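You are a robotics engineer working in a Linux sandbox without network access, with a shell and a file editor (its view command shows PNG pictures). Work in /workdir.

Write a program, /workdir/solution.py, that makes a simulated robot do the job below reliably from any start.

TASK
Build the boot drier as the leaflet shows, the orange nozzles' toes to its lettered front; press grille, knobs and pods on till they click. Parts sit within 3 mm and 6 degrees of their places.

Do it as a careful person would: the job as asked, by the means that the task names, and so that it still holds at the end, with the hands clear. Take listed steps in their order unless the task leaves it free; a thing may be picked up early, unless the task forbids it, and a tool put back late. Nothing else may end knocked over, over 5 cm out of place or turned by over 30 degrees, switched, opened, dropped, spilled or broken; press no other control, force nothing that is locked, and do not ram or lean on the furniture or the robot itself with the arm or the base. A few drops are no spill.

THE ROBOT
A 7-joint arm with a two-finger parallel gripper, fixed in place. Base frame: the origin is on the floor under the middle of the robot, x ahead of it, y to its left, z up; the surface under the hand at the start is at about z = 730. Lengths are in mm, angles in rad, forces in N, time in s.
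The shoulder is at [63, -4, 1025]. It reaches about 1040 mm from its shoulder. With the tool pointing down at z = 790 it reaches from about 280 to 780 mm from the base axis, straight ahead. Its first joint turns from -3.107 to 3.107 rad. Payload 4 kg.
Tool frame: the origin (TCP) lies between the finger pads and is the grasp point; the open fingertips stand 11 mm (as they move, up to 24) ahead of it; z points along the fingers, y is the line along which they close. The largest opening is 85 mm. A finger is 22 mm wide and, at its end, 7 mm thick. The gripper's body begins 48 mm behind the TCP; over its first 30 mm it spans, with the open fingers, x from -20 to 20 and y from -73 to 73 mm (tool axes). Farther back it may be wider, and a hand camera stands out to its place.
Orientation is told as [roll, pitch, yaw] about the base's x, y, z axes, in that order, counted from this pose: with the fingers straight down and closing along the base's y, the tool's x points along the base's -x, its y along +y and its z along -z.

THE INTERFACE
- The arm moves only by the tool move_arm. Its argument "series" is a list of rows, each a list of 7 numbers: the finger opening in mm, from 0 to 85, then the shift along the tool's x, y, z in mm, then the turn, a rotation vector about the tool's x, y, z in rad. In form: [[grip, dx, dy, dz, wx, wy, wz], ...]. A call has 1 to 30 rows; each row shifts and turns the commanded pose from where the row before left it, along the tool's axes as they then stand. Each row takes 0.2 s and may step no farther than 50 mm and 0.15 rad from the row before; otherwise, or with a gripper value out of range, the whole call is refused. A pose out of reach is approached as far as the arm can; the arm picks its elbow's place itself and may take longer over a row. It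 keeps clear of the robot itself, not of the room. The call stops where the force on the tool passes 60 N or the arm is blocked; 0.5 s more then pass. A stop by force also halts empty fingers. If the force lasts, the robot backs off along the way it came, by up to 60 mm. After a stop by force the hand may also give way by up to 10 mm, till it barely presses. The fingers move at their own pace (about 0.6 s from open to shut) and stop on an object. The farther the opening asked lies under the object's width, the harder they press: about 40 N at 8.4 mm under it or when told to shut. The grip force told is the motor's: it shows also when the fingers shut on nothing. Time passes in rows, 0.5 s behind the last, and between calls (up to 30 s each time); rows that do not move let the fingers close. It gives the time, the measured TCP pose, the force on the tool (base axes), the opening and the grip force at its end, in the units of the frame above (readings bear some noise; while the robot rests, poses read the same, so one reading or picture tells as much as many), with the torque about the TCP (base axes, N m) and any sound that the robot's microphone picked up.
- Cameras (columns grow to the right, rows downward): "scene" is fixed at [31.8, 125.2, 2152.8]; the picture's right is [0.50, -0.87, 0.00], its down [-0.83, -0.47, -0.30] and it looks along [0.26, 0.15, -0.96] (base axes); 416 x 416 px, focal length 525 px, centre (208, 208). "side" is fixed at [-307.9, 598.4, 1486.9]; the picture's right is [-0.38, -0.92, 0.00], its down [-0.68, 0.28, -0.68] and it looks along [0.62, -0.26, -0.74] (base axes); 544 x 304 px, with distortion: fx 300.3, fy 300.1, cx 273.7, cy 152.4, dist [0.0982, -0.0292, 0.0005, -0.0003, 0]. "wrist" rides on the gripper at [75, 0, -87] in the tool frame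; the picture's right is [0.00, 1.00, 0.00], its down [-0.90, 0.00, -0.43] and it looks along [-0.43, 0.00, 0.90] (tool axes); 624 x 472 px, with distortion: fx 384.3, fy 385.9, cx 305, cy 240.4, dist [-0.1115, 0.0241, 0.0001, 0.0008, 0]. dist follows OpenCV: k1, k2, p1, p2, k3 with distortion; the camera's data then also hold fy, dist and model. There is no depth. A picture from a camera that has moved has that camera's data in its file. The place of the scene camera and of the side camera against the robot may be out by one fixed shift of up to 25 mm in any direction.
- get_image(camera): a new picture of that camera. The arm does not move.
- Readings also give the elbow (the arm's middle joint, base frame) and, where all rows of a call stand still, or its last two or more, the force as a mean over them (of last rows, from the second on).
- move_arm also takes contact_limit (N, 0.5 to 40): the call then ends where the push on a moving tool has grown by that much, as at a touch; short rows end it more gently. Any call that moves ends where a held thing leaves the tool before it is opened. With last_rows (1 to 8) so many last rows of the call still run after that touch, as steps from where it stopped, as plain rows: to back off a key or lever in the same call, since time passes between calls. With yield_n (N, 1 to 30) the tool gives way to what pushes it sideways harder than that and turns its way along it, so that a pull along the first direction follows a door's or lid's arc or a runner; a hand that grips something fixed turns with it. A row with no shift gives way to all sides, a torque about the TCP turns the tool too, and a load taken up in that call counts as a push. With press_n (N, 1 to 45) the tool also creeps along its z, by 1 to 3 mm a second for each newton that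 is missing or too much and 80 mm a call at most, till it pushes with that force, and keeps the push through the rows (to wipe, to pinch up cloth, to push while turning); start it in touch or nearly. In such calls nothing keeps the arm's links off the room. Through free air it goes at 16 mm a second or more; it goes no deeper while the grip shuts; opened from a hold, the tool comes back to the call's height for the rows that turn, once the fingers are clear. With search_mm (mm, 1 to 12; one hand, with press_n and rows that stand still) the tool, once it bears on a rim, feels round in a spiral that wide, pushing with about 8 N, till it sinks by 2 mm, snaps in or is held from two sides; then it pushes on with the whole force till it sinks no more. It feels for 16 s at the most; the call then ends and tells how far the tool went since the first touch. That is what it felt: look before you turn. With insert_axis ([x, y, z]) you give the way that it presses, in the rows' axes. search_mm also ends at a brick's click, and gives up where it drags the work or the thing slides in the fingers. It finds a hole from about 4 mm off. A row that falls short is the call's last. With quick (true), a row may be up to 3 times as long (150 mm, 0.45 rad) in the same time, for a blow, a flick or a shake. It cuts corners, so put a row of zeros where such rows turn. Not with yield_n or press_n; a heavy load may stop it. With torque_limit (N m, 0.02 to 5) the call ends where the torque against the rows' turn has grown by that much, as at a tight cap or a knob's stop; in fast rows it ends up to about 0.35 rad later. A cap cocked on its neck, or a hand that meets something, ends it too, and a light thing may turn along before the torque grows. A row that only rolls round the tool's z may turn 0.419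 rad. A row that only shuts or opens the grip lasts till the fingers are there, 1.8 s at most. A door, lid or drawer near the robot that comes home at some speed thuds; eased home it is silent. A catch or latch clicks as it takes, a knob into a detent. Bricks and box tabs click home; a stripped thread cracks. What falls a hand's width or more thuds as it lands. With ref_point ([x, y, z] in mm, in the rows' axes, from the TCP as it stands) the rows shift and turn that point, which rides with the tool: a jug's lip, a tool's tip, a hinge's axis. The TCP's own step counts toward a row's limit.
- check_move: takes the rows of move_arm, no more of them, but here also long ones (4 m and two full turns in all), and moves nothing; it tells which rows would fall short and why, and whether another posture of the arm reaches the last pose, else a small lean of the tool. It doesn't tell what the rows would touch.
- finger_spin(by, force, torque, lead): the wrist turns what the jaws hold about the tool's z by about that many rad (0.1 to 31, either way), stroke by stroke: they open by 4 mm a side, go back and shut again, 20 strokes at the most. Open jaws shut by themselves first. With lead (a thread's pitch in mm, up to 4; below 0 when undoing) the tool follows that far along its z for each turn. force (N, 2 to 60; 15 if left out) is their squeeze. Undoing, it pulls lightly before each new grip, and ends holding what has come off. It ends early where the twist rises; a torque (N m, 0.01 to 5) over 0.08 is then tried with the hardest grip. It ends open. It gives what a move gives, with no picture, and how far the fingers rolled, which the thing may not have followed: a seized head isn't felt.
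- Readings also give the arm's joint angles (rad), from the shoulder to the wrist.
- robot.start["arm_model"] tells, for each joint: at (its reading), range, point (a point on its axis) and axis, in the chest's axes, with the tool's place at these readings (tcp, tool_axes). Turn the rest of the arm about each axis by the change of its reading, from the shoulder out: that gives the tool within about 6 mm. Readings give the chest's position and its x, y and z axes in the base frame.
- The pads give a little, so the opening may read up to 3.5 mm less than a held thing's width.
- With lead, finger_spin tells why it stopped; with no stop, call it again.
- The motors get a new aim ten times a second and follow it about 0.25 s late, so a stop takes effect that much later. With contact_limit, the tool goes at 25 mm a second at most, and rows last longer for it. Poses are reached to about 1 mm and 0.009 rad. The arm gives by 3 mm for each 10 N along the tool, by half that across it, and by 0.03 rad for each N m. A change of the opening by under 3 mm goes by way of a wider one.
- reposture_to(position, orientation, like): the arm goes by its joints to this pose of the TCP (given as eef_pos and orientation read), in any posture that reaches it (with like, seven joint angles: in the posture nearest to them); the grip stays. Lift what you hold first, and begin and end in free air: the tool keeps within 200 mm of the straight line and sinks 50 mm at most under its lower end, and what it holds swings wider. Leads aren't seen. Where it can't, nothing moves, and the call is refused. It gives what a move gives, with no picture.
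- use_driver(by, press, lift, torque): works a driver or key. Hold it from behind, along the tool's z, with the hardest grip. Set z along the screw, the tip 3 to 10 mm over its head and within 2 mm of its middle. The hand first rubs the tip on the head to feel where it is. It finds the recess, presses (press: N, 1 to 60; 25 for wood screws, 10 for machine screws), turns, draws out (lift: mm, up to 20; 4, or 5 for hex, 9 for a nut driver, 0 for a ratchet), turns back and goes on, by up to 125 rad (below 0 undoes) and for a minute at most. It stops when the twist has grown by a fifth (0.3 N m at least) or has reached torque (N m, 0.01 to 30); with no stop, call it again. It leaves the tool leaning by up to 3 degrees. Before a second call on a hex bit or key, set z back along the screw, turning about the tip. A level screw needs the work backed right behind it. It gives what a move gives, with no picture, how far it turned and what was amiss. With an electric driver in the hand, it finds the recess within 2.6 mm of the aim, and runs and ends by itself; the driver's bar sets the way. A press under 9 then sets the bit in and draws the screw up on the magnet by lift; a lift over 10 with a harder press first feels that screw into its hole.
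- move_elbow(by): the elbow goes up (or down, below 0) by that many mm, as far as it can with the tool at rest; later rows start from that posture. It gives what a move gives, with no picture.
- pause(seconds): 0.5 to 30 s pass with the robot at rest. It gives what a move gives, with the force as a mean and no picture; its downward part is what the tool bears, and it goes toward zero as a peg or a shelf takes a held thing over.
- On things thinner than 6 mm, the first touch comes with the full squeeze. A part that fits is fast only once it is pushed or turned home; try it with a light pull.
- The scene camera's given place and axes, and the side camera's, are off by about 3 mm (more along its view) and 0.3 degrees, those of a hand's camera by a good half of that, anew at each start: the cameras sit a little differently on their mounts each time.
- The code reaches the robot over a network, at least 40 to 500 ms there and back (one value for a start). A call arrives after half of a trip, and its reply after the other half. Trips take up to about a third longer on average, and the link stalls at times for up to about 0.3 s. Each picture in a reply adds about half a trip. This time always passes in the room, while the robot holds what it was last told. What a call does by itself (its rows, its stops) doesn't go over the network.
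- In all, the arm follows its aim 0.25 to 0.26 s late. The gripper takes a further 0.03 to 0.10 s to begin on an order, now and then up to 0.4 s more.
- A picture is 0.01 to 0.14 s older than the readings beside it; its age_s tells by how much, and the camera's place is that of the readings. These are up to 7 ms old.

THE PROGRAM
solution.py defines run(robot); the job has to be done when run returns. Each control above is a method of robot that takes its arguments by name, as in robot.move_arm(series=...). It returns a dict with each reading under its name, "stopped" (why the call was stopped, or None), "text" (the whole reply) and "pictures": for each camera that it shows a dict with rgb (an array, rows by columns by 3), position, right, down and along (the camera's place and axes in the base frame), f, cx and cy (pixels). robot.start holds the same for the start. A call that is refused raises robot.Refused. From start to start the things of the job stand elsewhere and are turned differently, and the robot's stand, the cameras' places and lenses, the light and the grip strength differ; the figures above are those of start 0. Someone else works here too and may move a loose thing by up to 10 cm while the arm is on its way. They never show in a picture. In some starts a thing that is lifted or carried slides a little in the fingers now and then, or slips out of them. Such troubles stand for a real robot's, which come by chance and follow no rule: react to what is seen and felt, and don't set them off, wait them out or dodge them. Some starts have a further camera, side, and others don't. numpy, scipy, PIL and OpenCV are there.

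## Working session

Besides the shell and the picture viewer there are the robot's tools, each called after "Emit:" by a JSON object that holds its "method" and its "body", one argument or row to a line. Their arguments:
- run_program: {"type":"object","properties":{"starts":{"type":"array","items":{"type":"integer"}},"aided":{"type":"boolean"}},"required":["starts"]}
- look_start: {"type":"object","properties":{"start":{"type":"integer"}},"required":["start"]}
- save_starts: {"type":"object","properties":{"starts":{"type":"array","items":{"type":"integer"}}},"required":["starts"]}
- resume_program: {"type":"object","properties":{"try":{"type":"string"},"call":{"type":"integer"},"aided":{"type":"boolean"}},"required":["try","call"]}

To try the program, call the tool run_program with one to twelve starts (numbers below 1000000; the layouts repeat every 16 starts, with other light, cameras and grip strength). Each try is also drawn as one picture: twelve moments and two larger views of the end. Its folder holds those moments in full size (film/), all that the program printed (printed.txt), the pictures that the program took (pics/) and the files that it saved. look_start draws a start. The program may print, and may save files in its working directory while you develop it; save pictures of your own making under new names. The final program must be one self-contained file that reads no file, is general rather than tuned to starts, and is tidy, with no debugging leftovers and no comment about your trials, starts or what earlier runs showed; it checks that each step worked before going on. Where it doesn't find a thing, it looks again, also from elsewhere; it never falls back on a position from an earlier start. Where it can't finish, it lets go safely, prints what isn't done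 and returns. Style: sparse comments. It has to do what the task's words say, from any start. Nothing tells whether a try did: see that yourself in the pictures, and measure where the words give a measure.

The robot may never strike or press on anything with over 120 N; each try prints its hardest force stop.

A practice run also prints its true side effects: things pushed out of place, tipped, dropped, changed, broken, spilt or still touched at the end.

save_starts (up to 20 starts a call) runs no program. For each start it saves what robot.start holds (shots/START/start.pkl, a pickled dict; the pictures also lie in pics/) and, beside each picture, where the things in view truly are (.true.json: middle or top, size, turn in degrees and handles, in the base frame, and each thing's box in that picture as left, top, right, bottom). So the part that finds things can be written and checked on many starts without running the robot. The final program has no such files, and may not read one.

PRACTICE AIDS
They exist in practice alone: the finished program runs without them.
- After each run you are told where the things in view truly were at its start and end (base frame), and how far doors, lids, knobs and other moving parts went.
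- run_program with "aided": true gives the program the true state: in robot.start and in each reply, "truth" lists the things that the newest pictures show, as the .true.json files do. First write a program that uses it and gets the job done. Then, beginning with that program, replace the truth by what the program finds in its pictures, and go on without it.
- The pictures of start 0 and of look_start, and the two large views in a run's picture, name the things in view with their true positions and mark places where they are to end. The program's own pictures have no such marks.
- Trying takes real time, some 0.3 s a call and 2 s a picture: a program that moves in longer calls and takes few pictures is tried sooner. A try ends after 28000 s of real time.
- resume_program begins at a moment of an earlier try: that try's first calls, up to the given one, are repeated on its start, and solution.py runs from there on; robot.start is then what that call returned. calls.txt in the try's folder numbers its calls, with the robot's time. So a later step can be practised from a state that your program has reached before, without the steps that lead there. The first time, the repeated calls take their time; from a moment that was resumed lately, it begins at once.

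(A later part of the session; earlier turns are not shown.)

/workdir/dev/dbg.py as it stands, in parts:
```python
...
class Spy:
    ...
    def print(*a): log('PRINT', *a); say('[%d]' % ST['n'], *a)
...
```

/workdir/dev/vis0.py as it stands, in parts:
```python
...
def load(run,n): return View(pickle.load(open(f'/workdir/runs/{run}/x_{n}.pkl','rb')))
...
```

Emit:
{"method": "run_program", "body": {
  "starts": [48,49,50,51,52,53,54,55,56,57,58,59]
}}

```text
start 48: the program ran to its end; ended at 1114 s after 680 calls; force stops 0; side effects: none; picture: runs/032_start48/film.png
truly, at the start (base frame, mm): black riser pipe middle [256.0, 576.0, 789.0], turned 63.0 degrees; drip cup middle [117.0, 449.0, 750.0], turned -45.0 degrees; black riser pipe middle [202.0, 408.0, 789.0], turned -126.0 degrees; drip cup middle [18.0, 548.0, 750.0], turned -45.0 degrees; grey extension pipe middle [249.0, 686.0, 779.0], turned -45.0 degrees; boot nozzle middle [103.0, 642.0, 775.0], turned -45.0 degrees; cone nozzle middle [190.0, 622.0, 783.0], turned -45.0 degrees; black riser pipe middle [663.0, 304.0, 789.0], turned -65.0 degrees; drip cup middle [403.0, 110.0, 750.0], turned -11.0 degrees; black riser pipe middle [762.0, 298.0, 777.0], turned -171.0 degrees; drip cup middle [532.0, 62.0, 750.0], turned -115.0 degrees; grey extension pipe middle [370.0, 291.0, 779.0], turned -100.0 degrees; boot nozzle middle [650.0, 96.0, 775.0], turned -45.0 degrees; cone nozzle middle [629.0, 183.0, 783.0], turned -45.0 degrees; air filter middle [175.0, 513.0, 751.0], turned -45.0 degrees; scent pod middle [260.0, 348.0, 758.0], turned -124.0 degrees
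truly, at the end (base frame, mm): black riser pipe middle [511.0, 406.0, 844.0], turned -93.0 degrees; drip cup middle [511.0, 405.0, 831.0], turned 113.0 degrees; black riser pipe middle [412.0, 504.0, 844.0], turned 62.0 degrees; drip cup middle [492.0, 293.0, 831.0], turned 82.0 degrees; grey extension pipe middle [511.0, 406.0, 909.0], turned 158.0 degrees; boot nozzle middle [502.0, 398.0, 960.0], turned -45.0 degrees; cone nozzle middle [491.0, 294.0, 913.0], turned 67.0 degrees; black riser pipe middle [300.0, 485.0, 844.0], turned 135.0 degrees; drip cup middle [413.0, 504.0, 831.0], turned 5.0 degrees; black riser pipe middle [492.0, 294.0, 844.0], turned -59.0 degrees; drip cup middle [300.0, 485.0, 831.0], turned 117.0 degrees; grey extension pipe middle [412.0, 503.0, 909.0], turned 117.0 degrees; boot nozzle middle [403.0, 495.0, 960.0], turned -45.0 degrees; cone nozzle middle [300.0, 485.0, 913.0], turned 172.0 degrees; air filter middle [428.0, 421.0, 806.0], turned -8.0 degrees; scent pod middle [364.0, 562.0, 813.0], turned -127.0 degrees
red knob: it did not go home
left pod: the fingers missed the pod
The boot drier is built.

start 49: the program ran to its end; ended at 952 s after 613 calls; force stops 0; side effects: none; picture: runs/032_start49/film.png
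truly, at the start (base frame, mm): black riser pipe middle [199.0, 661.0, 789.0], turned 50.0 degrees; drip cup middle [97.0, 455.0, 750.0], turned -63.0 degrees; black riser pipe middle [129.0, 806.0, 789.0], turned -45.0 degrees; drip cup middle [-53.0, 619.0, 750.0], turned -45.0 degrees; grey extension pipe middle [178.0, 757.0, 779.0], turned -45.0 degrees; boot nozzle middle [32.0, 713.0, 775.0], turned -45.0 degrees; cone nozzle middle [120.0, 692.0, 783.0], turned -45.0 degrees; black riser pipe middle [334.0, 308.0, 789.0], turned 133.0 degrees; drip cup middle [402.0, 134.0, 750.0], turned 64.0 degrees; black riser pipe middle [751.0, 315.0, 777.0], turned -180.0 degrees; drip cup middle [569.0, 26.0, 738.0], turned 178.0 degrees; grey extension pipe middle [607.0, 327.0, 779.0], turned 0.0 degrees; boot nozzle middle [582.0, 148.0, 775.0], turned 47.0 degrees; cone nozzle middle [494.0, 296.0, 783.0], turned -35.0 degrees; air filter middle [10.0, 471.0, 747.0], turned -23.0 degrees; scent pod middle [194.0, 445.0, 758.0], turned -40.0 degrees
truly, at the end (base frame, mm): black riser pipe middle [440.0, 476.0, 844.0], turned -123.0 degrees; drip cup middle [342.0, 575.0, 831.0], turned 103.0 degrees; black riser pipe middle [230.0, 555.0, 844.0], turned -157.0 degrees; drip cup middle [230.0, 555.0, 831.0], turned 127.0 degrees; grey extension pipe middle [440.0, 477.0, 909.0], turned 53.0 degrees; boot nozzle middle [333.0, 566.0, 960.0], turned -45.0 degrees; cone nozzle middle [420.0, 365.0, 913.0], turned 68.0 degrees; black riser pipe middle [342.0, 575.0, 844.0], turned 13.0 degrees; drip cup middle [441.0, 477.0, 831.0], turned -48.0 degrees; black riser pipe middle [420.0, 365.0, 844.0], turned -67.0 degrees; drip cup middle [420.0, 365.0, 831.0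], turned -24.0 degrees; grey extension pipe middle [342.0, 574.0, 909.0], turned -120.0 degrees; boot nozzle middle [431.0, 468.0, 960.0], turned -46.0 degrees; cone nozzle middle [230.0, 555.0, 913.0], turned -147.0 degrees; air filter middle [357.0, 492.0, 806.0], turned 163.0 degrees; scent pod middle [293.0, 633.0, 813.0], turned -145.0 degrees
right boot: the boot is not where it was
The boot drier is built.

start 50: the program ran to its end; ended at 847 s after 557 calls; force stops 0; side effects: none; picture: runs/032_start50/film.png
truly, at the start (base frame, mm): black riser pipe middle [290.0, 573.0, 789.0], turned -40.0 degrees; drip cup middle [176.0, 342.0, 750.0], turned 161.0 degrees; black riser pipe middle [235.0, 700.0, 789.0], turned -45.0 degrees; drip cup middle [53.0, 513.0, 750.0], turned -45.0 degrees; grey extension pipe middle [276.0, 390.0, 779.0], turned 138.0 degrees; boot nozzle middle [138.0, 607.0, 775.0], turned -45.0 degrees; cone nozzle middle [226.0, 586.0, 783.0], turned -45.0 degrees; black riser pipe middle [530.0, 86.0, 789.0], turned 115.0 degrees; drip cup middle [648.0, -95.0, 738.0], turned 127.0 degrees; black riser pipe middle [504.0, 6.0, 789.0], turned -170.0 degrees; drip cup middle [561.0, 164.0, 750.0], turned -140.0 degrees; grey extension pipe middle [452.0, 100.0, 779.0], turned 98.0 degrees; boot nozzle middle [714.0, 160.0, 775.0], turned -49.0 degrees; cone nozzle middle [634.0, 203.0, 783.0], turned -173.0 degrees; air filter middle [266.0, 305.0, 751.0], turned 106.0 degrees; scent pod middle [146.0, 407.0, 758.0], turned 136.0 degrees
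truly, at the end (base frame, mm): black riser pipe middle [447.0, 468.0, 844.0], turned 148.0 degrees; drip cup middle [545.0, 370.0, 831.0], turned -27.0 degrees; black riser pipe middle [526.0, 259.0, 844.0], turned 23.0 degrees; drip cup middle [337.0, 449.0, 831.0], turned 128.0 degrees; grey extension pipe middle [448.0, 469.0, 909.0], turned -125.0 degrees; boot nozzle middle [538.0, 361.0, 960.0], turned -45.0 degrees; cone nozzle middle [526.0, 259.0, 913.0], turned 68.0 degrees; black riser pipe middle [546.0, 370.0, 844.0], turned -26.0 degrees; drip cup middle [526.0, 259.0, 831.0], turned -59.0 degrees; black riser pipe middle [336.0, 449.0, 844.0], turned -72.0 degrees; drip cup middle [447.0, 468.0, 831.0], turned -177.0 degrees; grey extension pipe middle [546.0, 370.0, 909.0], turned -45.0 degrees; boot nozzle middle [439.0, 460.0, 960.0], turned -45.0 degrees; cone nozzle middle [337.0, 449.0, 913.0], turned 60.0 degrees; air filter middle [463.0, 385.0, 806.0], turned 31.0 degrees; scent pod middle [605.0, 322.0, 813.0], turned -59.0 degrees
The boot drier is built.

start 51: the program ran to its end; ended at 1230 s after 746 calls; force stops 0; side effects: none; picture: runs/032_start51/film.png
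truly, at the start (base frame, mm): black riser pipe middle [590.0, 242.0, 789.0], turned -22.0 degrees; drip cup middle [350.0, 235.0, 750.0], turned -90.0 degrees; black riser pipe middle [611.0, 379.0, 789.0], turned -90.0 degrees; drip cup middle [350.0, 375.0, 750.0], turned -90.0 degrees; grey extension pipe middle [405.0, 75.0, 779.0], turned 110.0 degrees; boot nozzle middle [477.0, 382.0, 775.0], turned -90.0 degrees; cone nozzle middle [524.0, 305.0, 783.0], turned -90.0 degrees; black riser pipe middle [655.0, -266.0, 789.0], turned -122.0 degrees; drip cup middle [323.0, -17.0, 750.0], turned 93.0 degrees; black riser pipe middle [308.0, -313.0, 789.0], turned -103.0 degrees; drip cup middle [350.0, -385.0, 750.0], turned -90.0 degrees; grey extension pipe middle [722.0, -371.0, 749.0], turned 93.0 degrees; boot nozzle middle [493.0, -460.0, 763.0], turned 145.0 degrees; cone nozzle middle [533.0, -310.0, 783.0], turned -33.0 degrees; air filter middle [337.0, 61.0, 751.0], turned -4.0 degrees; scent pod middle [289.0, 92.0, 746.0], turned -131.0 degrees
truly, at the end (base frame, mm): black riser pipe middle [598.0, 65.0, 844.0], turned 124.0 degrees; drip cup middle [598.0, -75.0, 831.0], turned 53.0 degrees; black riser pipe middle [505.0, 130.0, 844.0], turned 52.0 degrees; drip cup middle [505.0, 129.0, 831.0], turned 77.0 degrees; grey extension pipe middle [598.0, 65.0, 909.0], turned -107.0 degrees; boot nozzle middle [586.0, 65.0, 960.0], turned -89.0 degrees; cone nozzle middle [506.0, -140.0, 913.0], turned 23.0 degrees; black riser pipe middle [598.0, -75.0, 844.0], turned -99.0 degrees; drip cup middle [597.0, 64.0, 831.0], turned -19.0 degrees; black riser pipe middle [505.0, -139.0, 844.0], turned 130.0 degrees; drip cup middle [506.0, -140.0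, 831.0], turned 97.0 degrees; grey extension pipe middle [597.0, -74.0, 909.0], turned -38.0 degrees; boot nozzle middle [586.0, -75.0, 960.0], turned -90.0 degrees; cone nozzle middle [505.0, 129.0, 913.0], turned -174.0 degrees; air filter middle [550.0, -5.0, 806.0], turned 18.0 degrees; scent pod middle [605.0, 140.0, 813.0], turned 87.0 degrees
grille: the grille is not where it was
rear left riser: it slipped out of the fingers
The boot drier is built.

start 52: the program ran to its end; ended at 1135 s after 625 calls; force stops 0; side effects: none; picture: runs/032_start52/film.png
truly, at the start (base frame, mm): black riser pipe middle [334.0, 672.0, 789.0], turned -45.0 degrees; drip cup middle [230.0, 450.0, 750.0], turned -144.0 degrees; black riser pipe middle [235.0, 771.0, 789.0], turned -45.0 degrees; drip cup middle [53.0, 583.0, 750.0], turned -45.0 degrees; grey extension pipe middle [284.0, 721.0, 779.0], turned -45.0 degrees; boot nozzle middle [138.0, 678.0, 775.0], turned -45.0 degrees; cone nozzle middle [226.0, 657.0, 783.0], turned -45.0 degrees; black riser pipe middle [531.0, 148.0, 789.0], turned 138.0 degrees; drip cup middle [444.0, 263.0, 750.0], turned 41.0 degrees; black riser pipe middle [558.0, 224.0, 789.0], turned 161.0 degrees; drip cup middle [559.0, 73.0, 750.0], turned 77.0 degrees; grey extension pipe middle [670.0, 202.0, 779.0], turned -64.0 degrees; boot nozzle middle [685.0, 131.0, 775.0], turned -45.0 degrees; cone nozzle middle [622.0, 260.0, 783.0], turned 162.0 degrees; air filter middle [337.0, 379.0, 751.0], turned 22.0 degrees; scent pod middle [168.0, 419.0, 758.0], turned -162.0 degrees
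truly, at the end (base frame, mm): black riser pipe middle [546.0, 441.0, 844.0], turned 30.0 degrees; drip cup middle [547.0, 441.0, 831.0], turned 27.0 degrees; black riser pipe middle [527.0, 329.0, 844.0], turned -7.0 degrees; drip cup middle [527.0, 328.0, 831.0], turned -77.0 degrees; grey extension pipe middle [547.0, 441.0, 909.0], turned 8.0 degrees; boot nozzle middle [538.0, 433.0, 960.0], turned -45.0 degrees; cone nozzle middle [528.0, 329.0, 913.0], turned 67.0 degrees; black riser pipe middle [336.0, 520.0, 844.0], turned 10.0 degrees; drip cup middle [447.0, 539.0, 831.0], turned 73.0 degrees; black riser pipe middle [447.0, 539.0, 844.0], turned 79.0 degrees; drip cup middle [337.0, 520.0, 831.0], turned -66.0 degrees; grey extension pipe middle [447.0, 539.0, 909.0], turned -58.0 degrees; boot nozzle middle [439.0, 530.0, 960.0], turned -45.0 degrees; cone nozzle middle [337.0, 520.0, 913.0], turned 34.0 degrees; air filter middle [464.0, 456.0, 806.0], turned 120.0 degrees; scent pod middle [400.0, 598.0, 813.0], turned -163.0 degrees
front right cup: it slipped out of the fingers
left extension: the extension is not where it was
The boot drier is built.

start 53: the program ran to its end; ended at 1078 s after 572 calls; force stops 0; side effects: none; picture: runs/032_start53/film.png
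truly, at the start (base frame, mm): black riser pipe middle [542.0, 184.0, 789.0], turned 167.0 degrees; drip cup middle [254.0, 164.0, 750.0], turned 143.0 degrees; black riser pipe middle [561.0, 329.0, 789.0], turned -90.0 degrees; drip cup middle [269.0, 23.0, 750.0], turned -62.0 degrees; grey extension pipe middle [561.0, 259.0, 779.0], turned -90.0 degrees; boot nozzle middle [427.0, 332.0, 775.0], turned -90.0 degrees; cone nozzle middle [474.0, 255.0, 783.0], turned -90.0 degrees; black riser pipe middle [575.0, -415.0, 789.0], turned -76.0 degrees; drip cup middle [373.0, -531.0, 738.0], turned 150.0 degrees; black riser pipe middle [549.0, -522.0, 777.0], turned -68.0 degrees; drip cup middle [335.0, -224.0, 750.0], turned -104.0 degrees; grey extension pipe middle [344.0, -365.0, 779.0], turned -126.0 degrees; boot nozzle middle [468.0, -448.0, 775.0], turned 163.0 degrees; cone nozzle middle [474.0, -365.0, 783.0], turned -90.0 degrees; air filter middle [360.0, 76.0, 751.0], turned 89.0 degrees; scent pod middle [450.0, 193.0, 758.0], turned 103.0 degrees
truly, at the end (base frame, mm): black riser pipe middle [548.0, 15.0, 844.0], turned -51.0 degrees; drip cup middle [456.0, 79.0, 831.0], turned 30.0 degrees; black riser pipe middle [455.0, 80.0, 844.0], turned 52.0 degrees; drip cup middle [548.0, -125.0, 831.0], turned 51.0 degrees; grey extension pipe middle [549.0, 15.0, 909.0], turned 23.0 degrees; boot nozzle middle [537.0, 15.0, 960.0], turned -90.0 degrees; cone nozzle middle [455.0, -190.0, 913.0], turned 23.0 degrees; black riser pipe middle [548.0, -125.0, 844.0], turned 172.0 degrees; drip cup middle [454.0, -190.0, 831.0], turned -37.0 degrees; black riser pipe middle [455.0, -190.0, 844.0], turned 90.0 degrees; drip cup middle [549.0,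 15.0, 831.0], turned 83.0 degrees; grey extension pipe middle [547.0, -125.0, 909.0], turned 137.0 degrees; boot nozzle middle [534.0, -125.0, 960.0], turned -90.0 degrees; cone nozzle middle [456.0, 80.0, 913.0], turned 127.0 degrees; air filter middle [501.0, -55.0, 806.0], turned 127.0 degrees; scent pod middle [555.0, 90.0, 813.0], turned -54.0 degrees
The boot drier is built.

start 54: the program ran to its end; ended at 944 s after 600 calls; force stops 0; side effects: none; picture: runs/032_start54/film.png
truly, at the start (base frame, mm): black riser pipe middle [334.0, 601.0, 789.0], turned -45.0 degrees; drip cup middle [188.0, 412.0, 750.0], turned -158.0 degrees; black riser pipe middle [235.0, 700.0, 789.0], turned -45.0 degrees; drip cup middle [53.0, 513.0, 750.0], turned -45.0 degrees; grey extension pipe middle [266.0, 527.0, 779.0], turned 37.0 degrees; boot nozzle middle [138.0, 607.0, 775.0], turned -45.0 degrees; cone nozzle middle [226.0, 586.0, 783.0], turned -45.0 degrees; black riser pipe middle [757.0, 137.0, 789.0], turned -21.0 degrees; drip cup middle [337.0, 212.0, 750.0], turned -164.0 degrees; black riser pipe middle [503.0, 100.0, 789.0], turned -57.0 degrees; drip cup middle [561.0, 62.0, 750.0], turned 140.0 degrees; grey extension pipe middle [846.0, 107.0, 767.0], turned -6.0 degrees; boot nozzle middle [747.0, 27.0, 763.0], turned -124.0 degrees; cone nozzle middle [689.0, 111.0, 783.0], turned -94.0 degrees; air filter middle [231.0, 477.0, 751.0], turned 83.0 degrees; scent pod middle [252.0, 360.0, 758.0], turned 50.0 degrees
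truly, at the end (base frame, mm): black riser pipe middle [448.0, 469.0, 844.0], turned 143.0 degrees; drip cup middle [547.0, 370.0, 831.0], turned 18.0 degrees; black riser pipe middle [526.0, 258.0, 844.0], turned 7.0 degrees; drip cup middle [527.0, 259.0, 831.0], turned 83.0 degrees; grey extension pipe middle [449.0, 469.0, 909.0], turned -139.0 degrees; boot nozzle middle [440.0, 460.0, 960.0], turned -45.0 degrees; cone nozzle middle [337.0, 449.0, 913.0], turned 128.0 degrees; black riser pipe middle [336.0, 449.0, 844.0], turned -179.0 degrees; drip cup middle [449.0, 469.0, 831.0], turned 54.0 degrees; black riser pipe middle [547.0, 370.0, 844.0], turned -154.0 degrees; drip cup middle [337.0, 449.0, 831.0], turned 13.0 degrees; grey extension pipe middle [547.0, 371.0, 909.0], turned 159.0 degrees; boot nozzle middle [538.0, 362.0, 960.0], turned -45.0 degrees; cone nozzle middle [526.0, 259.0, 913.0], turned 78.0 degrees; air filter middle [463.0, 386.0, 806.0], turned 6.0 degrees; scent pod middle [400.0, 527.0, 813.0], turned -123.0 degrees
filter: it slipped out of the fingers
filter: stopped in row 1: the held thing left the tool; the commanded pose is now the measured one
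The boot drier is built.

start 55: the program ran to its end; ended at 1146 s after 672 calls; force stops 0; side effects: none; picture: runs/032_start55/film.png
truly, at the start (base frame, mm): black riser pipe middle [204.0, 443.0, 789.0], turned 120.0 degrees; drip cup middle [264.0, 368.0, 750.0], turned -140.0 degrees; black riser pipe middle [301.0, 650.0, 789.0], turned 34.0 degrees; drip cup middle [53.0, 583.0, 750.0], turned -45.0 degrees; grey extension pipe middle [284.0, 721.0, 779.0], turned -45.0 degrees; boot nozzle middle [138.0, 678.0, 775.0], turned -45.0 degrees; cone nozzle middle [226.0, 657.0, 783.0], turned -45.0 degrees; black riser pipe middle [472.0, 158.0, 789.0], turned -128.0 degrees; drip cup middle [357.0, 285.0, 750.0], turned 11.0 degrees; black riser pipe middle [826.0, 154.0, 777.0], turned -42.0 degrees; drip cup middle [570.0, 154.0, 750.0], turned -51.0 degrees; grey extension pipe middle [851.0, 317.0, 749.0], turned -45.0 degrees; boot nozzle middle [740.0, 80.0, 763.0], turned -89.0 degrees; cone nozzle middle [646.0, 219.0, 783.0], turned 120.0 degrees; air filter middle [199.0, 523.0, 751.0], turned 138.0 degrees; scent pod middle [275.0, 607.0, 758.0], turned -45.0 degrees
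truly, at the end (base frame, mm): black riser pipe middle [546.0, 441.0, 844.0], turned -68.0 degrees; drip cup middle [546.0, 441.0, 831.0], turned 48.0 degrees; black riser pipe middle [447.0, 540.0, 844.0], turned -94.0 degrees; drip cup middle [526.0, 330.0, 831.0], turned 83.0 degrees; grey extension pipe middle [447.0, 540.0, 909.0], turned -150.0 degrees; boot nozzle middle [439.0, 531.0, 960.0], turned -45.0 degrees; cone nozzle middle [527.0, 330.0, 913.0], turned 89.0 degrees; black riser pipe middle [336.0, 520.0, 844.0], turned 90.0 degrees; drip cup middle [448.0, 540.0, 831.0], turned -176.0 degrees; black riser pipe middle [527.0, 329.0, 844.0], turned 55.0 degrees; drip cup middle [335.0, 521.0, 831.0], turned 167.0 degrees; grey extension pipe middle [546.0, 441.0, 909.0], turned -41.0 degrees; boot nozzle middle [537.0, 433.0, 960.0], turned -45.0 degrees; cone nozzle middle [336.0, 520.0, 913.0], turned -22.0 degrees; air filter middle [463.0, 456.0, 806.0], turned -177.0 degrees; scent pod middle [605.0, 392.0, 813.0], turned 31.0 degrees
right extension: the fingers missed the extension
The boot drier is built.

start 56: the program ran to its end; ended at 1048 s after 640 calls; force stops 0; side effects: none; picture: runs/032_start56/film.png
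truly, at the start (base frame, mm): black riser pipe middle [298.0, 636.0, 789.0], turned -45.0 degrees; drip cup middle [103.0, 400.0, 750.0], turned 114.0 degrees; black riser pipe middle [199.0, 735.0, 789.0], turned -45.0 degrees; drip cup middle [18.0, 548.0, 750.0], turned -45.0 degrees; grey extension pipe middle [252.0, 565.0, 779.0], turned -35.0 degrees; boot nozzle middle [103.0, 642.0, 775.0], turned -45.0 degrees; cone nozzle middle [190.0, 622.0, 783.0], turned -45.0 degrees; black riser pipe middle [590.0, 247.0, 789.0], turned 122.0 degrees; drip cup middle [334.0, 195.0, 750.0], turned -135.0 degrees; black riser pipe middle [785.0, 115.0, 777.0], turned 101.0 degrees; drip cup middle [524.0, 52.0, 750.0], turned 90.0 degrees; grey extension pipe middle [833.0, 262.0, 748.0], turned 142.0 degrees; boot nozzle middle [650.0, 96.0, 775.0], turned -45.0 degrees; cone nozzle middle [629.0, 183.0, 783.0], turned -45.0 degrees; air filter middle [196.0, 456.0, 751.0], turned 140.0 degrees; scent pod middle [311.0, 352.0, 758.0], turned -114.0 degrees
truly, at the end (base frame, mm): black riser pipe middle [511.0, 405.0, 844.0], turned 158.0 degrees; drip cup middle [511.0, 406.0, 831.0], turned -59.0 degrees; black riser pipe middle [301.0, 485.0, 844.0], turned -173.0 degrees; drip cup middle [491.0, 293.0, 831.0], turned 82.0 degrees; grey extension pipe middle [413.0, 504.0, 909.0], turned 122.0 degrees; boot nozzle middle [406.0, 496.0, 960.0], turned -45.0 degrees; cone nozzle middle [492.0, 293.0, 913.0], turned 67.0 degrees; black riser pipe middle [413.0, 504.0, 844.0], turned 27.0 degrees; drip cup middle [413.0, 504.0, 831.0], turned 5.0 degrees; black riser pipe middle [491.0, 293.0, 844.0], turned -148.0 degrees; drip cup middle [301.0, 485.0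, 831.0], turned -37.0 degrees; grey extension pipe middle [511.0, 405.0, 909.0], turned -37.0 degrees; boot nozzle middle [503.0, 397.0, 960.0], turned -45.0 degrees; cone nozzle middle [301.0, 485.0, 913.0], turned 173.0 degrees; air filter middle [428.0, 421.0, 806.0], turned -152.0 degrees; scent pod middle [364.0, 562.0, 813.0], turned 126.0 degrees
The boot drier is built.

start 57: the program ran to its end; ended at 2339 s after 1309 calls; force stops 0; side effects: airer cone0 on the floor; picture: runs/032_start57/film.png
truly, at the start (base frame, mm): black riser pipe middle [168.0, 482.0, 789.0], turned 41.0 degrees; drip cup middle [226.0, 627.0, 750.0], turned 146.0 degrees; black riser pipe middle [164.0, 771.0, 789.0], turned -45.0 degrees; drip cup middle [-18.0, 583.0, 750.0], turned -45.0 degrees; grey extension pipe middle [214.0, 721.0, 779.0], turned -45.0 degrees; boot nozzle middle [68.0, 678.0, 775.0], turned -45.0 degrees; cone nozzle middle [155.0, 657.0, 783.0], turned -45.0 degrees; black riser pipe middle [726.0, 268.0, 789.0], turned -100.0 degrees; drip cup middle [248.0, 322.0, 750.0], turned 69.0 degrees; black riser pipe middle [513.0, 66.0, 789.0], turned 123.0 degrees; drip cup middle [742.0, 138.0, 738.0], turned -9.0 degrees; grey extension pipe middle [690.0, 351.0, 767.0], turned -6.0 degrees; boot nozzle middle [614.0, 131.0, 775.0], turned -45.0 degrees; cone nozzle middle [592.0, 227.0, 783.0], turned 166.0 degrees; air filter middle [140.0, 549.0, 751.0], turned -45.0 degrees; scent pod middle [214.0, 418.0, 758.0], turned -42.0 degrees
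truly, at the end (base frame, mm): black riser pipe middle [377.0, 539.0, 844.0], turned -132.0 degrees; drip cup middle [477.0, 441.0, 831.0], turned -26.0 degrees; black riser pipe middle [266.0, 519.0, 844.0], turned -157.0 degrees; drip cup middle [266.0, 519.0, 831.0], turned 127.0 degrees; grey extension pipe middle [477.0, 441.0, 909.0], turned 38.0 degrees; boot nozzle middle [68.0, 678.0, 775.0], turned -45.0 degrees; cone nozzle middle [-34.0, 710.0, 16.0], turned -179.0 degrees; black riser pipe middle [476.0, 441.0, 844.0], turned 11.0 degrees; drip cup middle [378.0, 539.0, 831.0], turned -119.0 degrees; black riser pipe middle [456.0, 329.0, 844.0], turned -35.0 degrees; drip cup middle [456.0, 329.0, 831.0], turned 163.0 degrees; grey extension pipe middle [378.0, 540.0, 909.0], turned -109.0 degrees; boot nozzle middle [614.0, 131.0, 775.0], turned -45.0 degrees; cone nozzle middle [266.0, 519.0, 913.0], turned 8.0 degrees; air filter middle [393.0, 456.0, 806.0], turned -119.0 degrees; scent pod middle [329.0, 597.0, 813.0], turned -118.0 degrees
right cone: it slipped out of the fingers
right cone: it slipped out of the fingers
right cone: no cone is to be seen
right cone: no cone is to be seen
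right cone: no cone is to be seen
right cone: no cone is to be seen
right cone: no cone is to be seen
right cone: no cone is to be seen
right cone: no cone is to be seen
right cone: no cone is to be seen
Stopped: too many setbacks
Not done: right cone, left boot, right boot.

start 58: the program ran to its end; ended at 1463 s after 845 calls; force stops 0; side effects: none; picture: runs/032_start58/film.png
truly, at the start (base frame, mm): black riser pipe middle [333.0, 261.0, 789.0], turned 178.0 degrees; drip cup middle [330.0, 121.0, 750.0], turned -60.0 degrees; black riser pipe middle [611.0, 479.0, 789.0], turned -90.0 degrees; drip cup middle [350.0, 475.0, 750.0], turned -90.0 degrees; grey extension pipe middle [611.0, 409.0, 779.0], turned -90.0 degrees; boot nozzle middle [477.0, 482.0, 775.0], turned -90.0 degrees; cone nozzle middle [524.0, 405.0, 783.0], turned -90.0 degrees; black riser pipe middle [731.0, -168.0, 748.0], turned 86.0 degrees; drip cup middle [388.0, -376.0, 738.0], turned 99.0 degrees; black riser pipe middle [408.0, -155.0, 789.0], turned 14.0 degrees; drip cup middle [315.0, -77.0, 750.0], turned -81.0 degrees; grey extension pipe middle [472.0, -436.0, 749.0], turned 174.0 degrees; boot nozzle middle [489.0, -279.0, 775.0], turned 83.0 degrees; cone nozzle middle [524.0, -215.0, 783.0], turned -90.0 degrees; air filter middle [544.0, 339.0, 751.0], turned 166.0 degrees; scent pod middle [411.0, 254.0, 758.0], turned -35.0 degrees
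truly, at the end (base frame, mm): black riser pipe middle [598.0, 165.0, 844.0], turned 43.0 degrees; drip cup middle [599.0, 165.0, 831.0], turned 157.0 degrees; black riser pipe middle [598.0, 26.0, 844.0], turned -22.0 degrees; drip cup middle [506.0, 229.0, 831.0], turned 112.0 degrees; grey extension pipe middle [598.0, 165.0, 909.0], turned 75.0 degrees; boot nozzle middle [586.0, 25.0, 960.0], turned -90.0 degrees; cone nozzle middle [506.0, 230.0, 913.0], turned 67.0 degrees; black riser pipe middle [505.0, -39.0, 844.0], turned 29.0 degrees; drip cup middle [505.0, -39.0, 831.0], turned -97.0 degrees; black riser pipe middle [505.0, 230.0, 844.0], turned 82.0 degrees; drip cup middle [598.0, 26.0, 831.0], turned 46.0 degrees; grey extension pipe middle [598.0, 26.0, 909.0], turned -96.0 degrees; boot nozzle middle [586.0, 165.0, 960.0], turned -90.0 degrees; cone nozzle middle [505.0, -39.0, 913.0], turned 98.0 degrees; air filter middle [550.0, 96.0, 806.0], turned -141.0 degrees; scent pod middle [605.0, 240.0, 813.0], turned -170.0 degrees
grille: the fingers met something on the way to the grille
right boot: it slipped out of the fingers
The boot drier is built.

start 59: the program ran to its end; ended at 898 s after 544 calls; force stops 0; side effects: none; picture: runs/032_start59/film.png
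truly, at the start (base frame, mm): black riser pipe middle [474.0, 360.0, 789.0], turned 85.0 degrees; drip cup middle [350.0, 27.0, 750.0], turned -159.0 degrees; black riser pipe middle [611.0, 499.0, 789.0], turned -90.0 degrees; drip cup middle [350.0, 495.0, 750.0], turned -90.0 degrees; grey extension pipe middle [611.0, 429.0, 779.0], turned -90.0 degrees; boot nozzle middle [477.0, 502.0, 775.0], turned -90.0 degrees; cone nozzle middle [524.0, 425.0, 783.0], turned -90.0 degrees; black riser pipe middle [604.0, -362.0, 777.0], turned 12.0 degrees; drip cup middle [609.0, -240.0, 750.0], turned -17.0 degrees; black riser pipe middle [469.0, -363.0, 777.0], turned -21.0 degrees; drip cup middle [378.0, -211.0, 750.0], turned -22.0 degrees; grey extension pipe middle [665.0, -363.0, 767.0], turned 165.0 degrees; boot nozzle middle [477.0, -271.0, 775.0], turned -90.0 degrees; cone nozzle middle [524.0, -195.0, 783.0], turned -90.0 degrees; air filter middle [352.0, 250.0, 751.0], turned 27.0 degrees; scent pod middle [556.0, 335.0, 758.0], turned 25.0 degrees
truly, at the end (base frame, mm): black riser pipe middle [598.0, 185.0, 844.0], turned -50.0 degrees; drip cup middle [598.0, 185.0, 831.0], turned 74.0 degrees; black riser pipe middle [597.0, 45.0, 844.0], turned -19.0 degrees; drip cup middle [504.0, -19.0, 831.0], turned 38.0 degrees; grey extension pipe middle [597.0, 184.0, 909.0], turned 90.0 degrees; boot nozzle middle [585.0, 184.0, 960.0], turned -90.0 degrees; cone nozzle middle [506.0, 250.0, 913.0], turned 52.0 degrees; black riser pipe middle [505.0, 250.0, 844.0], turned -100.0 degrees; drip cup middle [597.0, 45.0, 831.0], turned -162.0 degrees; black riser pipe middle [505.0, -19.0, 844.0], turned -178.0 degrees; drip cup middle [506.0,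 250.0, 831.0], turned -105.0 degrees; grey extension pipe middle [597.0, 46.0, 909.0], turned 90.0 degrees; boot nozzle middle [585.0, 46.0, 960.0], turned -90.0 degrees; cone nozzle middle [504.0, -19.0, 913.0], turned 98.0 degrees; air filter middle [549.0, 115.0, 806.0], turned 43.0 degrees; scent pod middle [605.0, 260.0, 813.0], turned -124.0 degrees
The boot drier is built.
```

View /workdir/runs/032_start57/film.png

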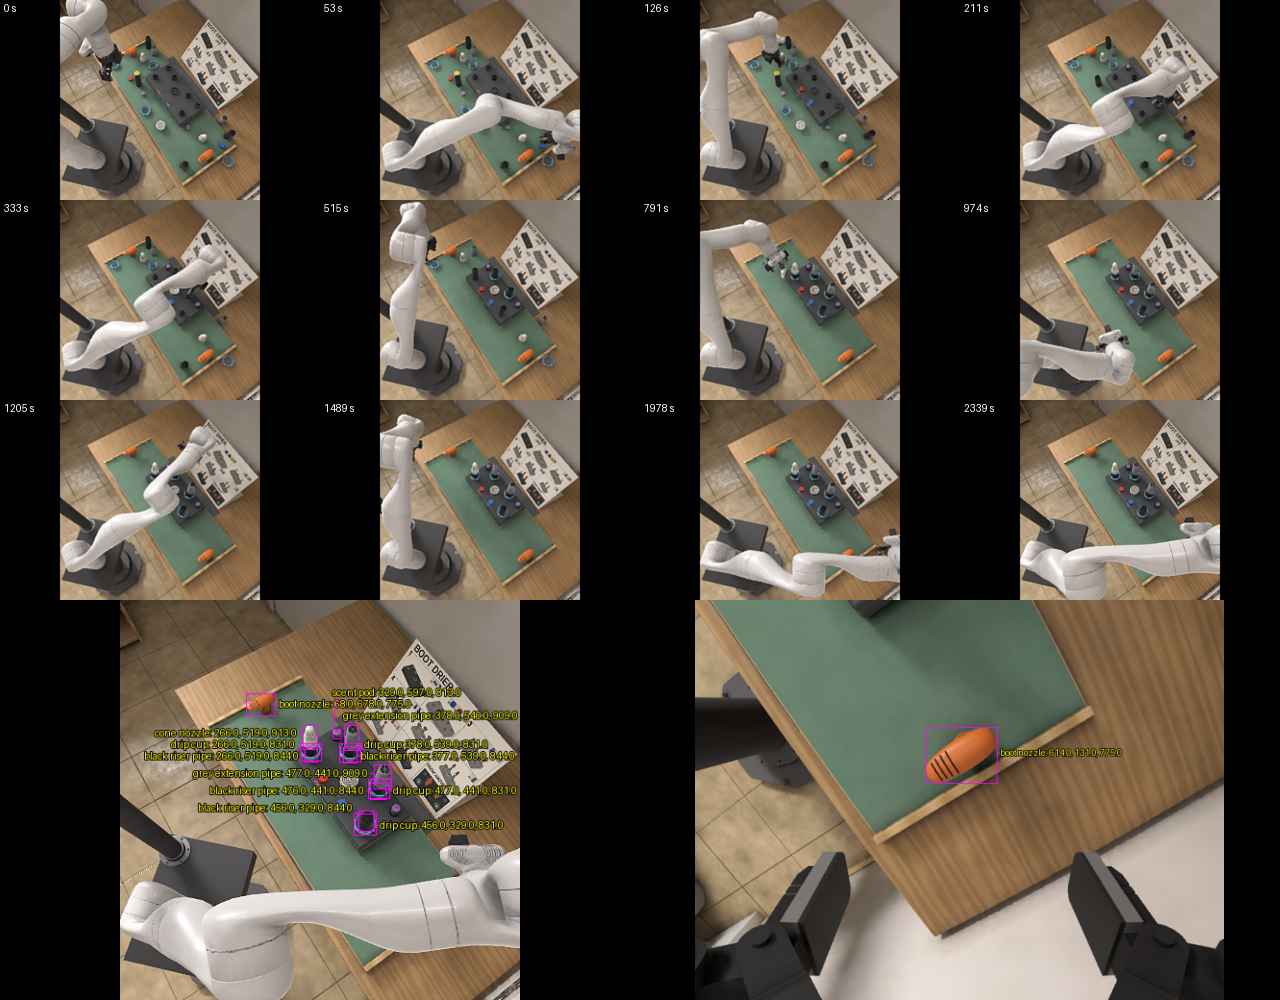

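```bash
cd /workdir; ls runs/032_start57; ls runs/032_start57/pics | wc -l; head -5 runs/032_start57/calls.txt; grep -n -i "left the tool\|thud\|stopped" runs/032_start57/calls.txt | cut -c1-220 | tail -40
```

```text
calls.txt
film
film.png
pics
printed.txt
solution.py
716
1 0.1 s get_image
2 4.7 s move_arm
3 5.8 s pause
4 6.0 s get_image
5 8.2 s move_arm
```

```bash
cd /workdir; ls runs/032_start57/pics | sed -n '1,6p'; cat runs/032_start57/pics/$(ls runs/032_start57/pics | grep json | sed -n 5p) | head -c 700; echo; awk '$2>690 && $2<960' runs/032_start57/calls.txt | tr '\n' ';' | cut -c1-5000
```

```text
000_scene.json
000_scene.png
000_side.json
000_side.png
000_wrist.json
000_wrist.png
{"position": [595.3, 180.8, 1197.9], "right": [0.9767, 0.2146, -0.0002], "down": [0.2053, -0.9342, 0.2917], "along": [0.0624, -0.2849, -0.9565], "f": 384.3, "cx": 305.0, "cy": 240.4, "fy": 385.9, "dist": [-0.1115, 0.0241, 0.0001, 0.0008, 0], "model": "radial", "age_s": 0.031}
436 692.2 s move_arm;437 699.3 s move_arm;438 701.2 s move_arm;439 702.3 s pause;440 702.5 s get_image;441 704.3 s move_arm;442 705.1 s move_arm;443 706.0 s move_arm;444 708.1 s move_arm;445 709.3 s move_arm;446 711.2 s move_arm;447 712.4 s pause;448 712.5 s get_image;449 716.5 s move_arm;450 717.6 s pause;451 717.8 s get_image;452 719.0 s move_arm;453 722.8 s move_arm;454 724.1 s move_arm;455 725.2 s move_arm;456 726.4 s move_arm;457 727.6 s pause;458 727.8 s get_image;459 730.0 s move_arm;460 733.5 s move_arm;461 734.6 s pause;462 735.8 s pause;463 740.3 s move_arm;464 741.4 s pause;465 741.6 s get_image;466 743.8 s move_arm;467 744.9 s pause;468 745.1 s get_image;469 747.3 s move_arm;470 748.4 s pause;471 748.6 s get_image;472 750.8 s move_arm;473 751.9 s pause;474 752.1 s get_image;475 754.2 s move_arm;476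 755.4 s pause;477 755.6 s get_image;478 762.1 s move_arm;479 763.3 s pause;480 763.5 s get_image;481 765.6 s move_arm;482 766.8 s pause;483 767.0 s get_image;484 769.1 s move_arm;485 770.3 s pause;486 770.5 s get_image;487 772.6 s move_arm;488 773.8 s pause;489 773.9 s get_image;490 776.1 s move_arm;491 777.3 s pause;492 777.4 s get_image;493 790.8 s move_arm;494 791.9 s pause;495 792.1 s get_image;496 795.8 s move_arm;497 796.9 s pause;498 797.1 s get_image;499 803.0 s move_arm;500 804.2 s pause;501 804.3 s get_image;502 809.6 s move_arm;503 810.8 s pause;504 811.0 s get_image;505 812.2 s move_arm;506 815.8 s move_arm;507 816.9 s move_arm;508 818.0 s move_arm;509 819.4 s move_arm;510 820.6 s pause;511 820.8 s get_image;512 822.9 s move_arm;513 829.3 s move_arm;514 830.4 s pause;515 830.6 s get_image;516 832.6 s move_arm;517 834.1 s move_arm;518 835.3 s move_arm;519 836.8 s move_arm;520 843.3 s move_arm;521 844.5 s pause;522 844.7 s get_image;523 848.7 s move_arm;524 849.8 s pause;525 850.0 s get_image;526 857.0 s move_arm;527 861.2 s move_arm;528 862.4 s pause;529 862.6 s get_image;530 868.5 s move_arm;531 869.7 s pause;532 869.9 s get_image;533 871.1 s move_arm;534 876.5 s move_arm;535 877.6 s move_arm;536 878.7 s move_arm;537 880.6 s move_arm;538 881.8 s pause;539 882.0 s get_image;540 884.1 s move_arm;541 887.4 s move_arm;542 888.5 s pause;543 889.7 s pause;544 895.5 s move_arm;545 896.7 s pause;546 896.8 s get_image;547 899.0 s move_arm;548 900.1 s pause;549 900.3 s get_image;550 902.5 s move_arm;551 903.6 s pause;552 903.8 s get_image;553 906.0 s move_arm;554 907.1 s pause;555 907.3 s get_image;556 909.5 s move_arm;557 910.6 s pause;558 910.8 s get_image;559 917.4 s move_arm;560 918.5 s pause;561 918.7 s get_image;562 920.9 s move_arm;563 922.0 s pause;564 922.2 s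 get_image;565 924.4 s move_arm;566 925.5 s pause;567 925.7 s get_image;568 927.9 s move_arm;569 929.0 s pause;570 929.2 s get_image;571 931.4 s move_arm;572 932.5 s pause;573 932.8 s get_image;574 959.8 s move_arm;
```

```bash
cd /workdir; cat > dev/sheet.py <<'E'
import sys,json,glob,os
from PIL import Image,ImageDraw
run=sys.argv[1]; calls=[int(a) for a in sys.argv[2:]]
d=f'/workdir/runs/{run}'
gi=[int(l.split()[0]) for l in open(d+'/calls.txt') if 'get_image' in l]
fs=sorted(f for f in glob.glob(d+'/pics/*.png') if not os.path.basename(f).startswith('000_'))
m=dict(zip(gi,fs))
if len(calls)==2 and calls[1]<0: calls=[c for c in gi if calls[0]<=c<=-calls[1]]
W,H=468,354; n=3
im=Image.new('RGB',(W*n,H*((len(calls)+n-1)//n)))
for i,c in enumerate(calls):
    f=m[c]; j=json.load(open(f[:-4]+'.json'))
    t=Image.open(f).convert('RGB').resize((W,H)); ImageDraw.Draw(t).text((4,4),f"{c} {os.path.basename(f)} {[round(v) for v in j['position']]}",fill=(255,255,0))
    im.paste(t,(W*(i%n),H*(i//n)))
im.save('/workdir/v/a.png'); print(len(gi),len(fs),calls)
E
python dev/sheet.py 032_start57 451 458 495 504 511 515 522 525 529 532 539 546
```

```text
355 355 [451, 458, 495, 504, 511, 515, 522, 525, 529, 532, 539, 546]
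```

View /workdir/v/a.png

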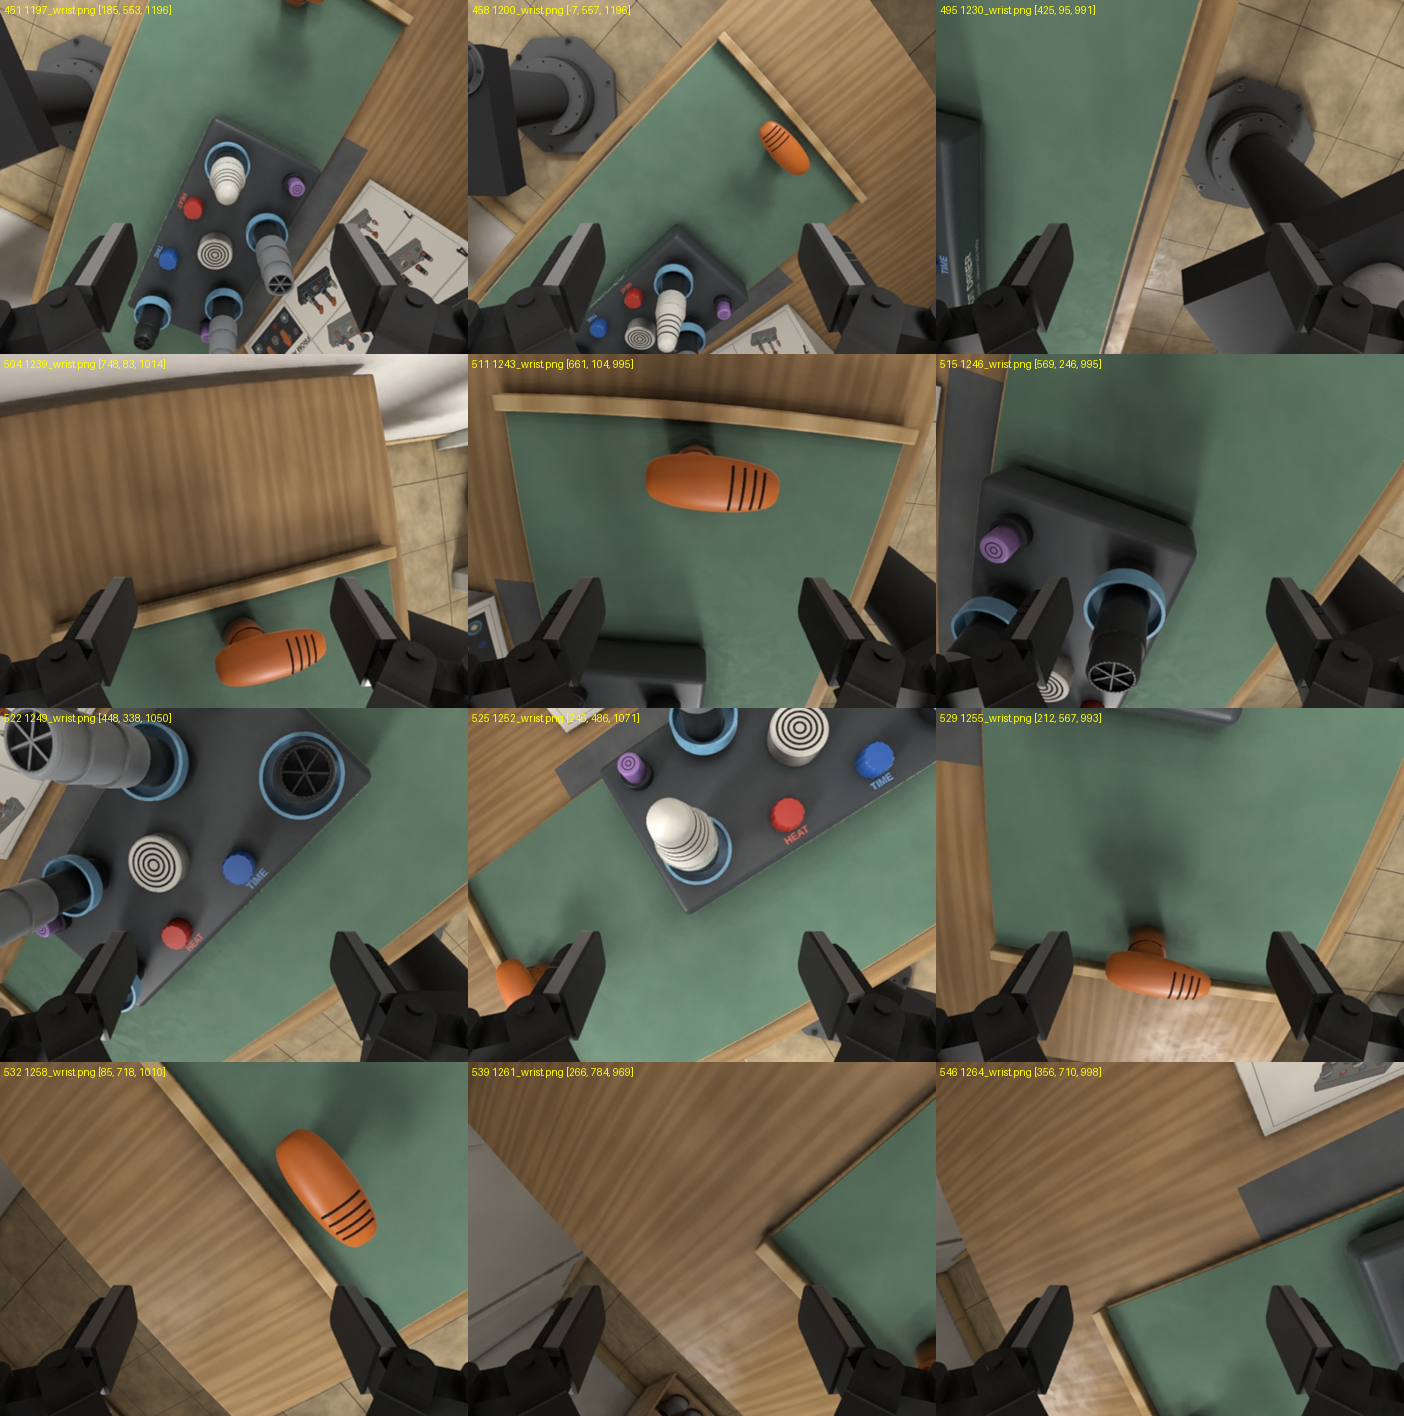

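```bash
cd /workdir; sed -i "s/fs=sorted(f for f in glob.glob(d+'\/pics\/\*.png') if not os.path.basename(f).startswith('000_'))/fs=sorted((f for f in glob.glob(d+'\/pics\/*.png') if not os.path.basename(f).startswith('000_')),key=lambda f:int(os.path.basename(f).split('_')[0]))/" dev/sheet.py; python dev/sheet.py 032_start57 451 458 495 504 511 515 522 525 529 532 539 546
```

```text
355 355 [451, 458, 495, 504, 511, 515, 522, 525, 529, 532, 539, 546]
```

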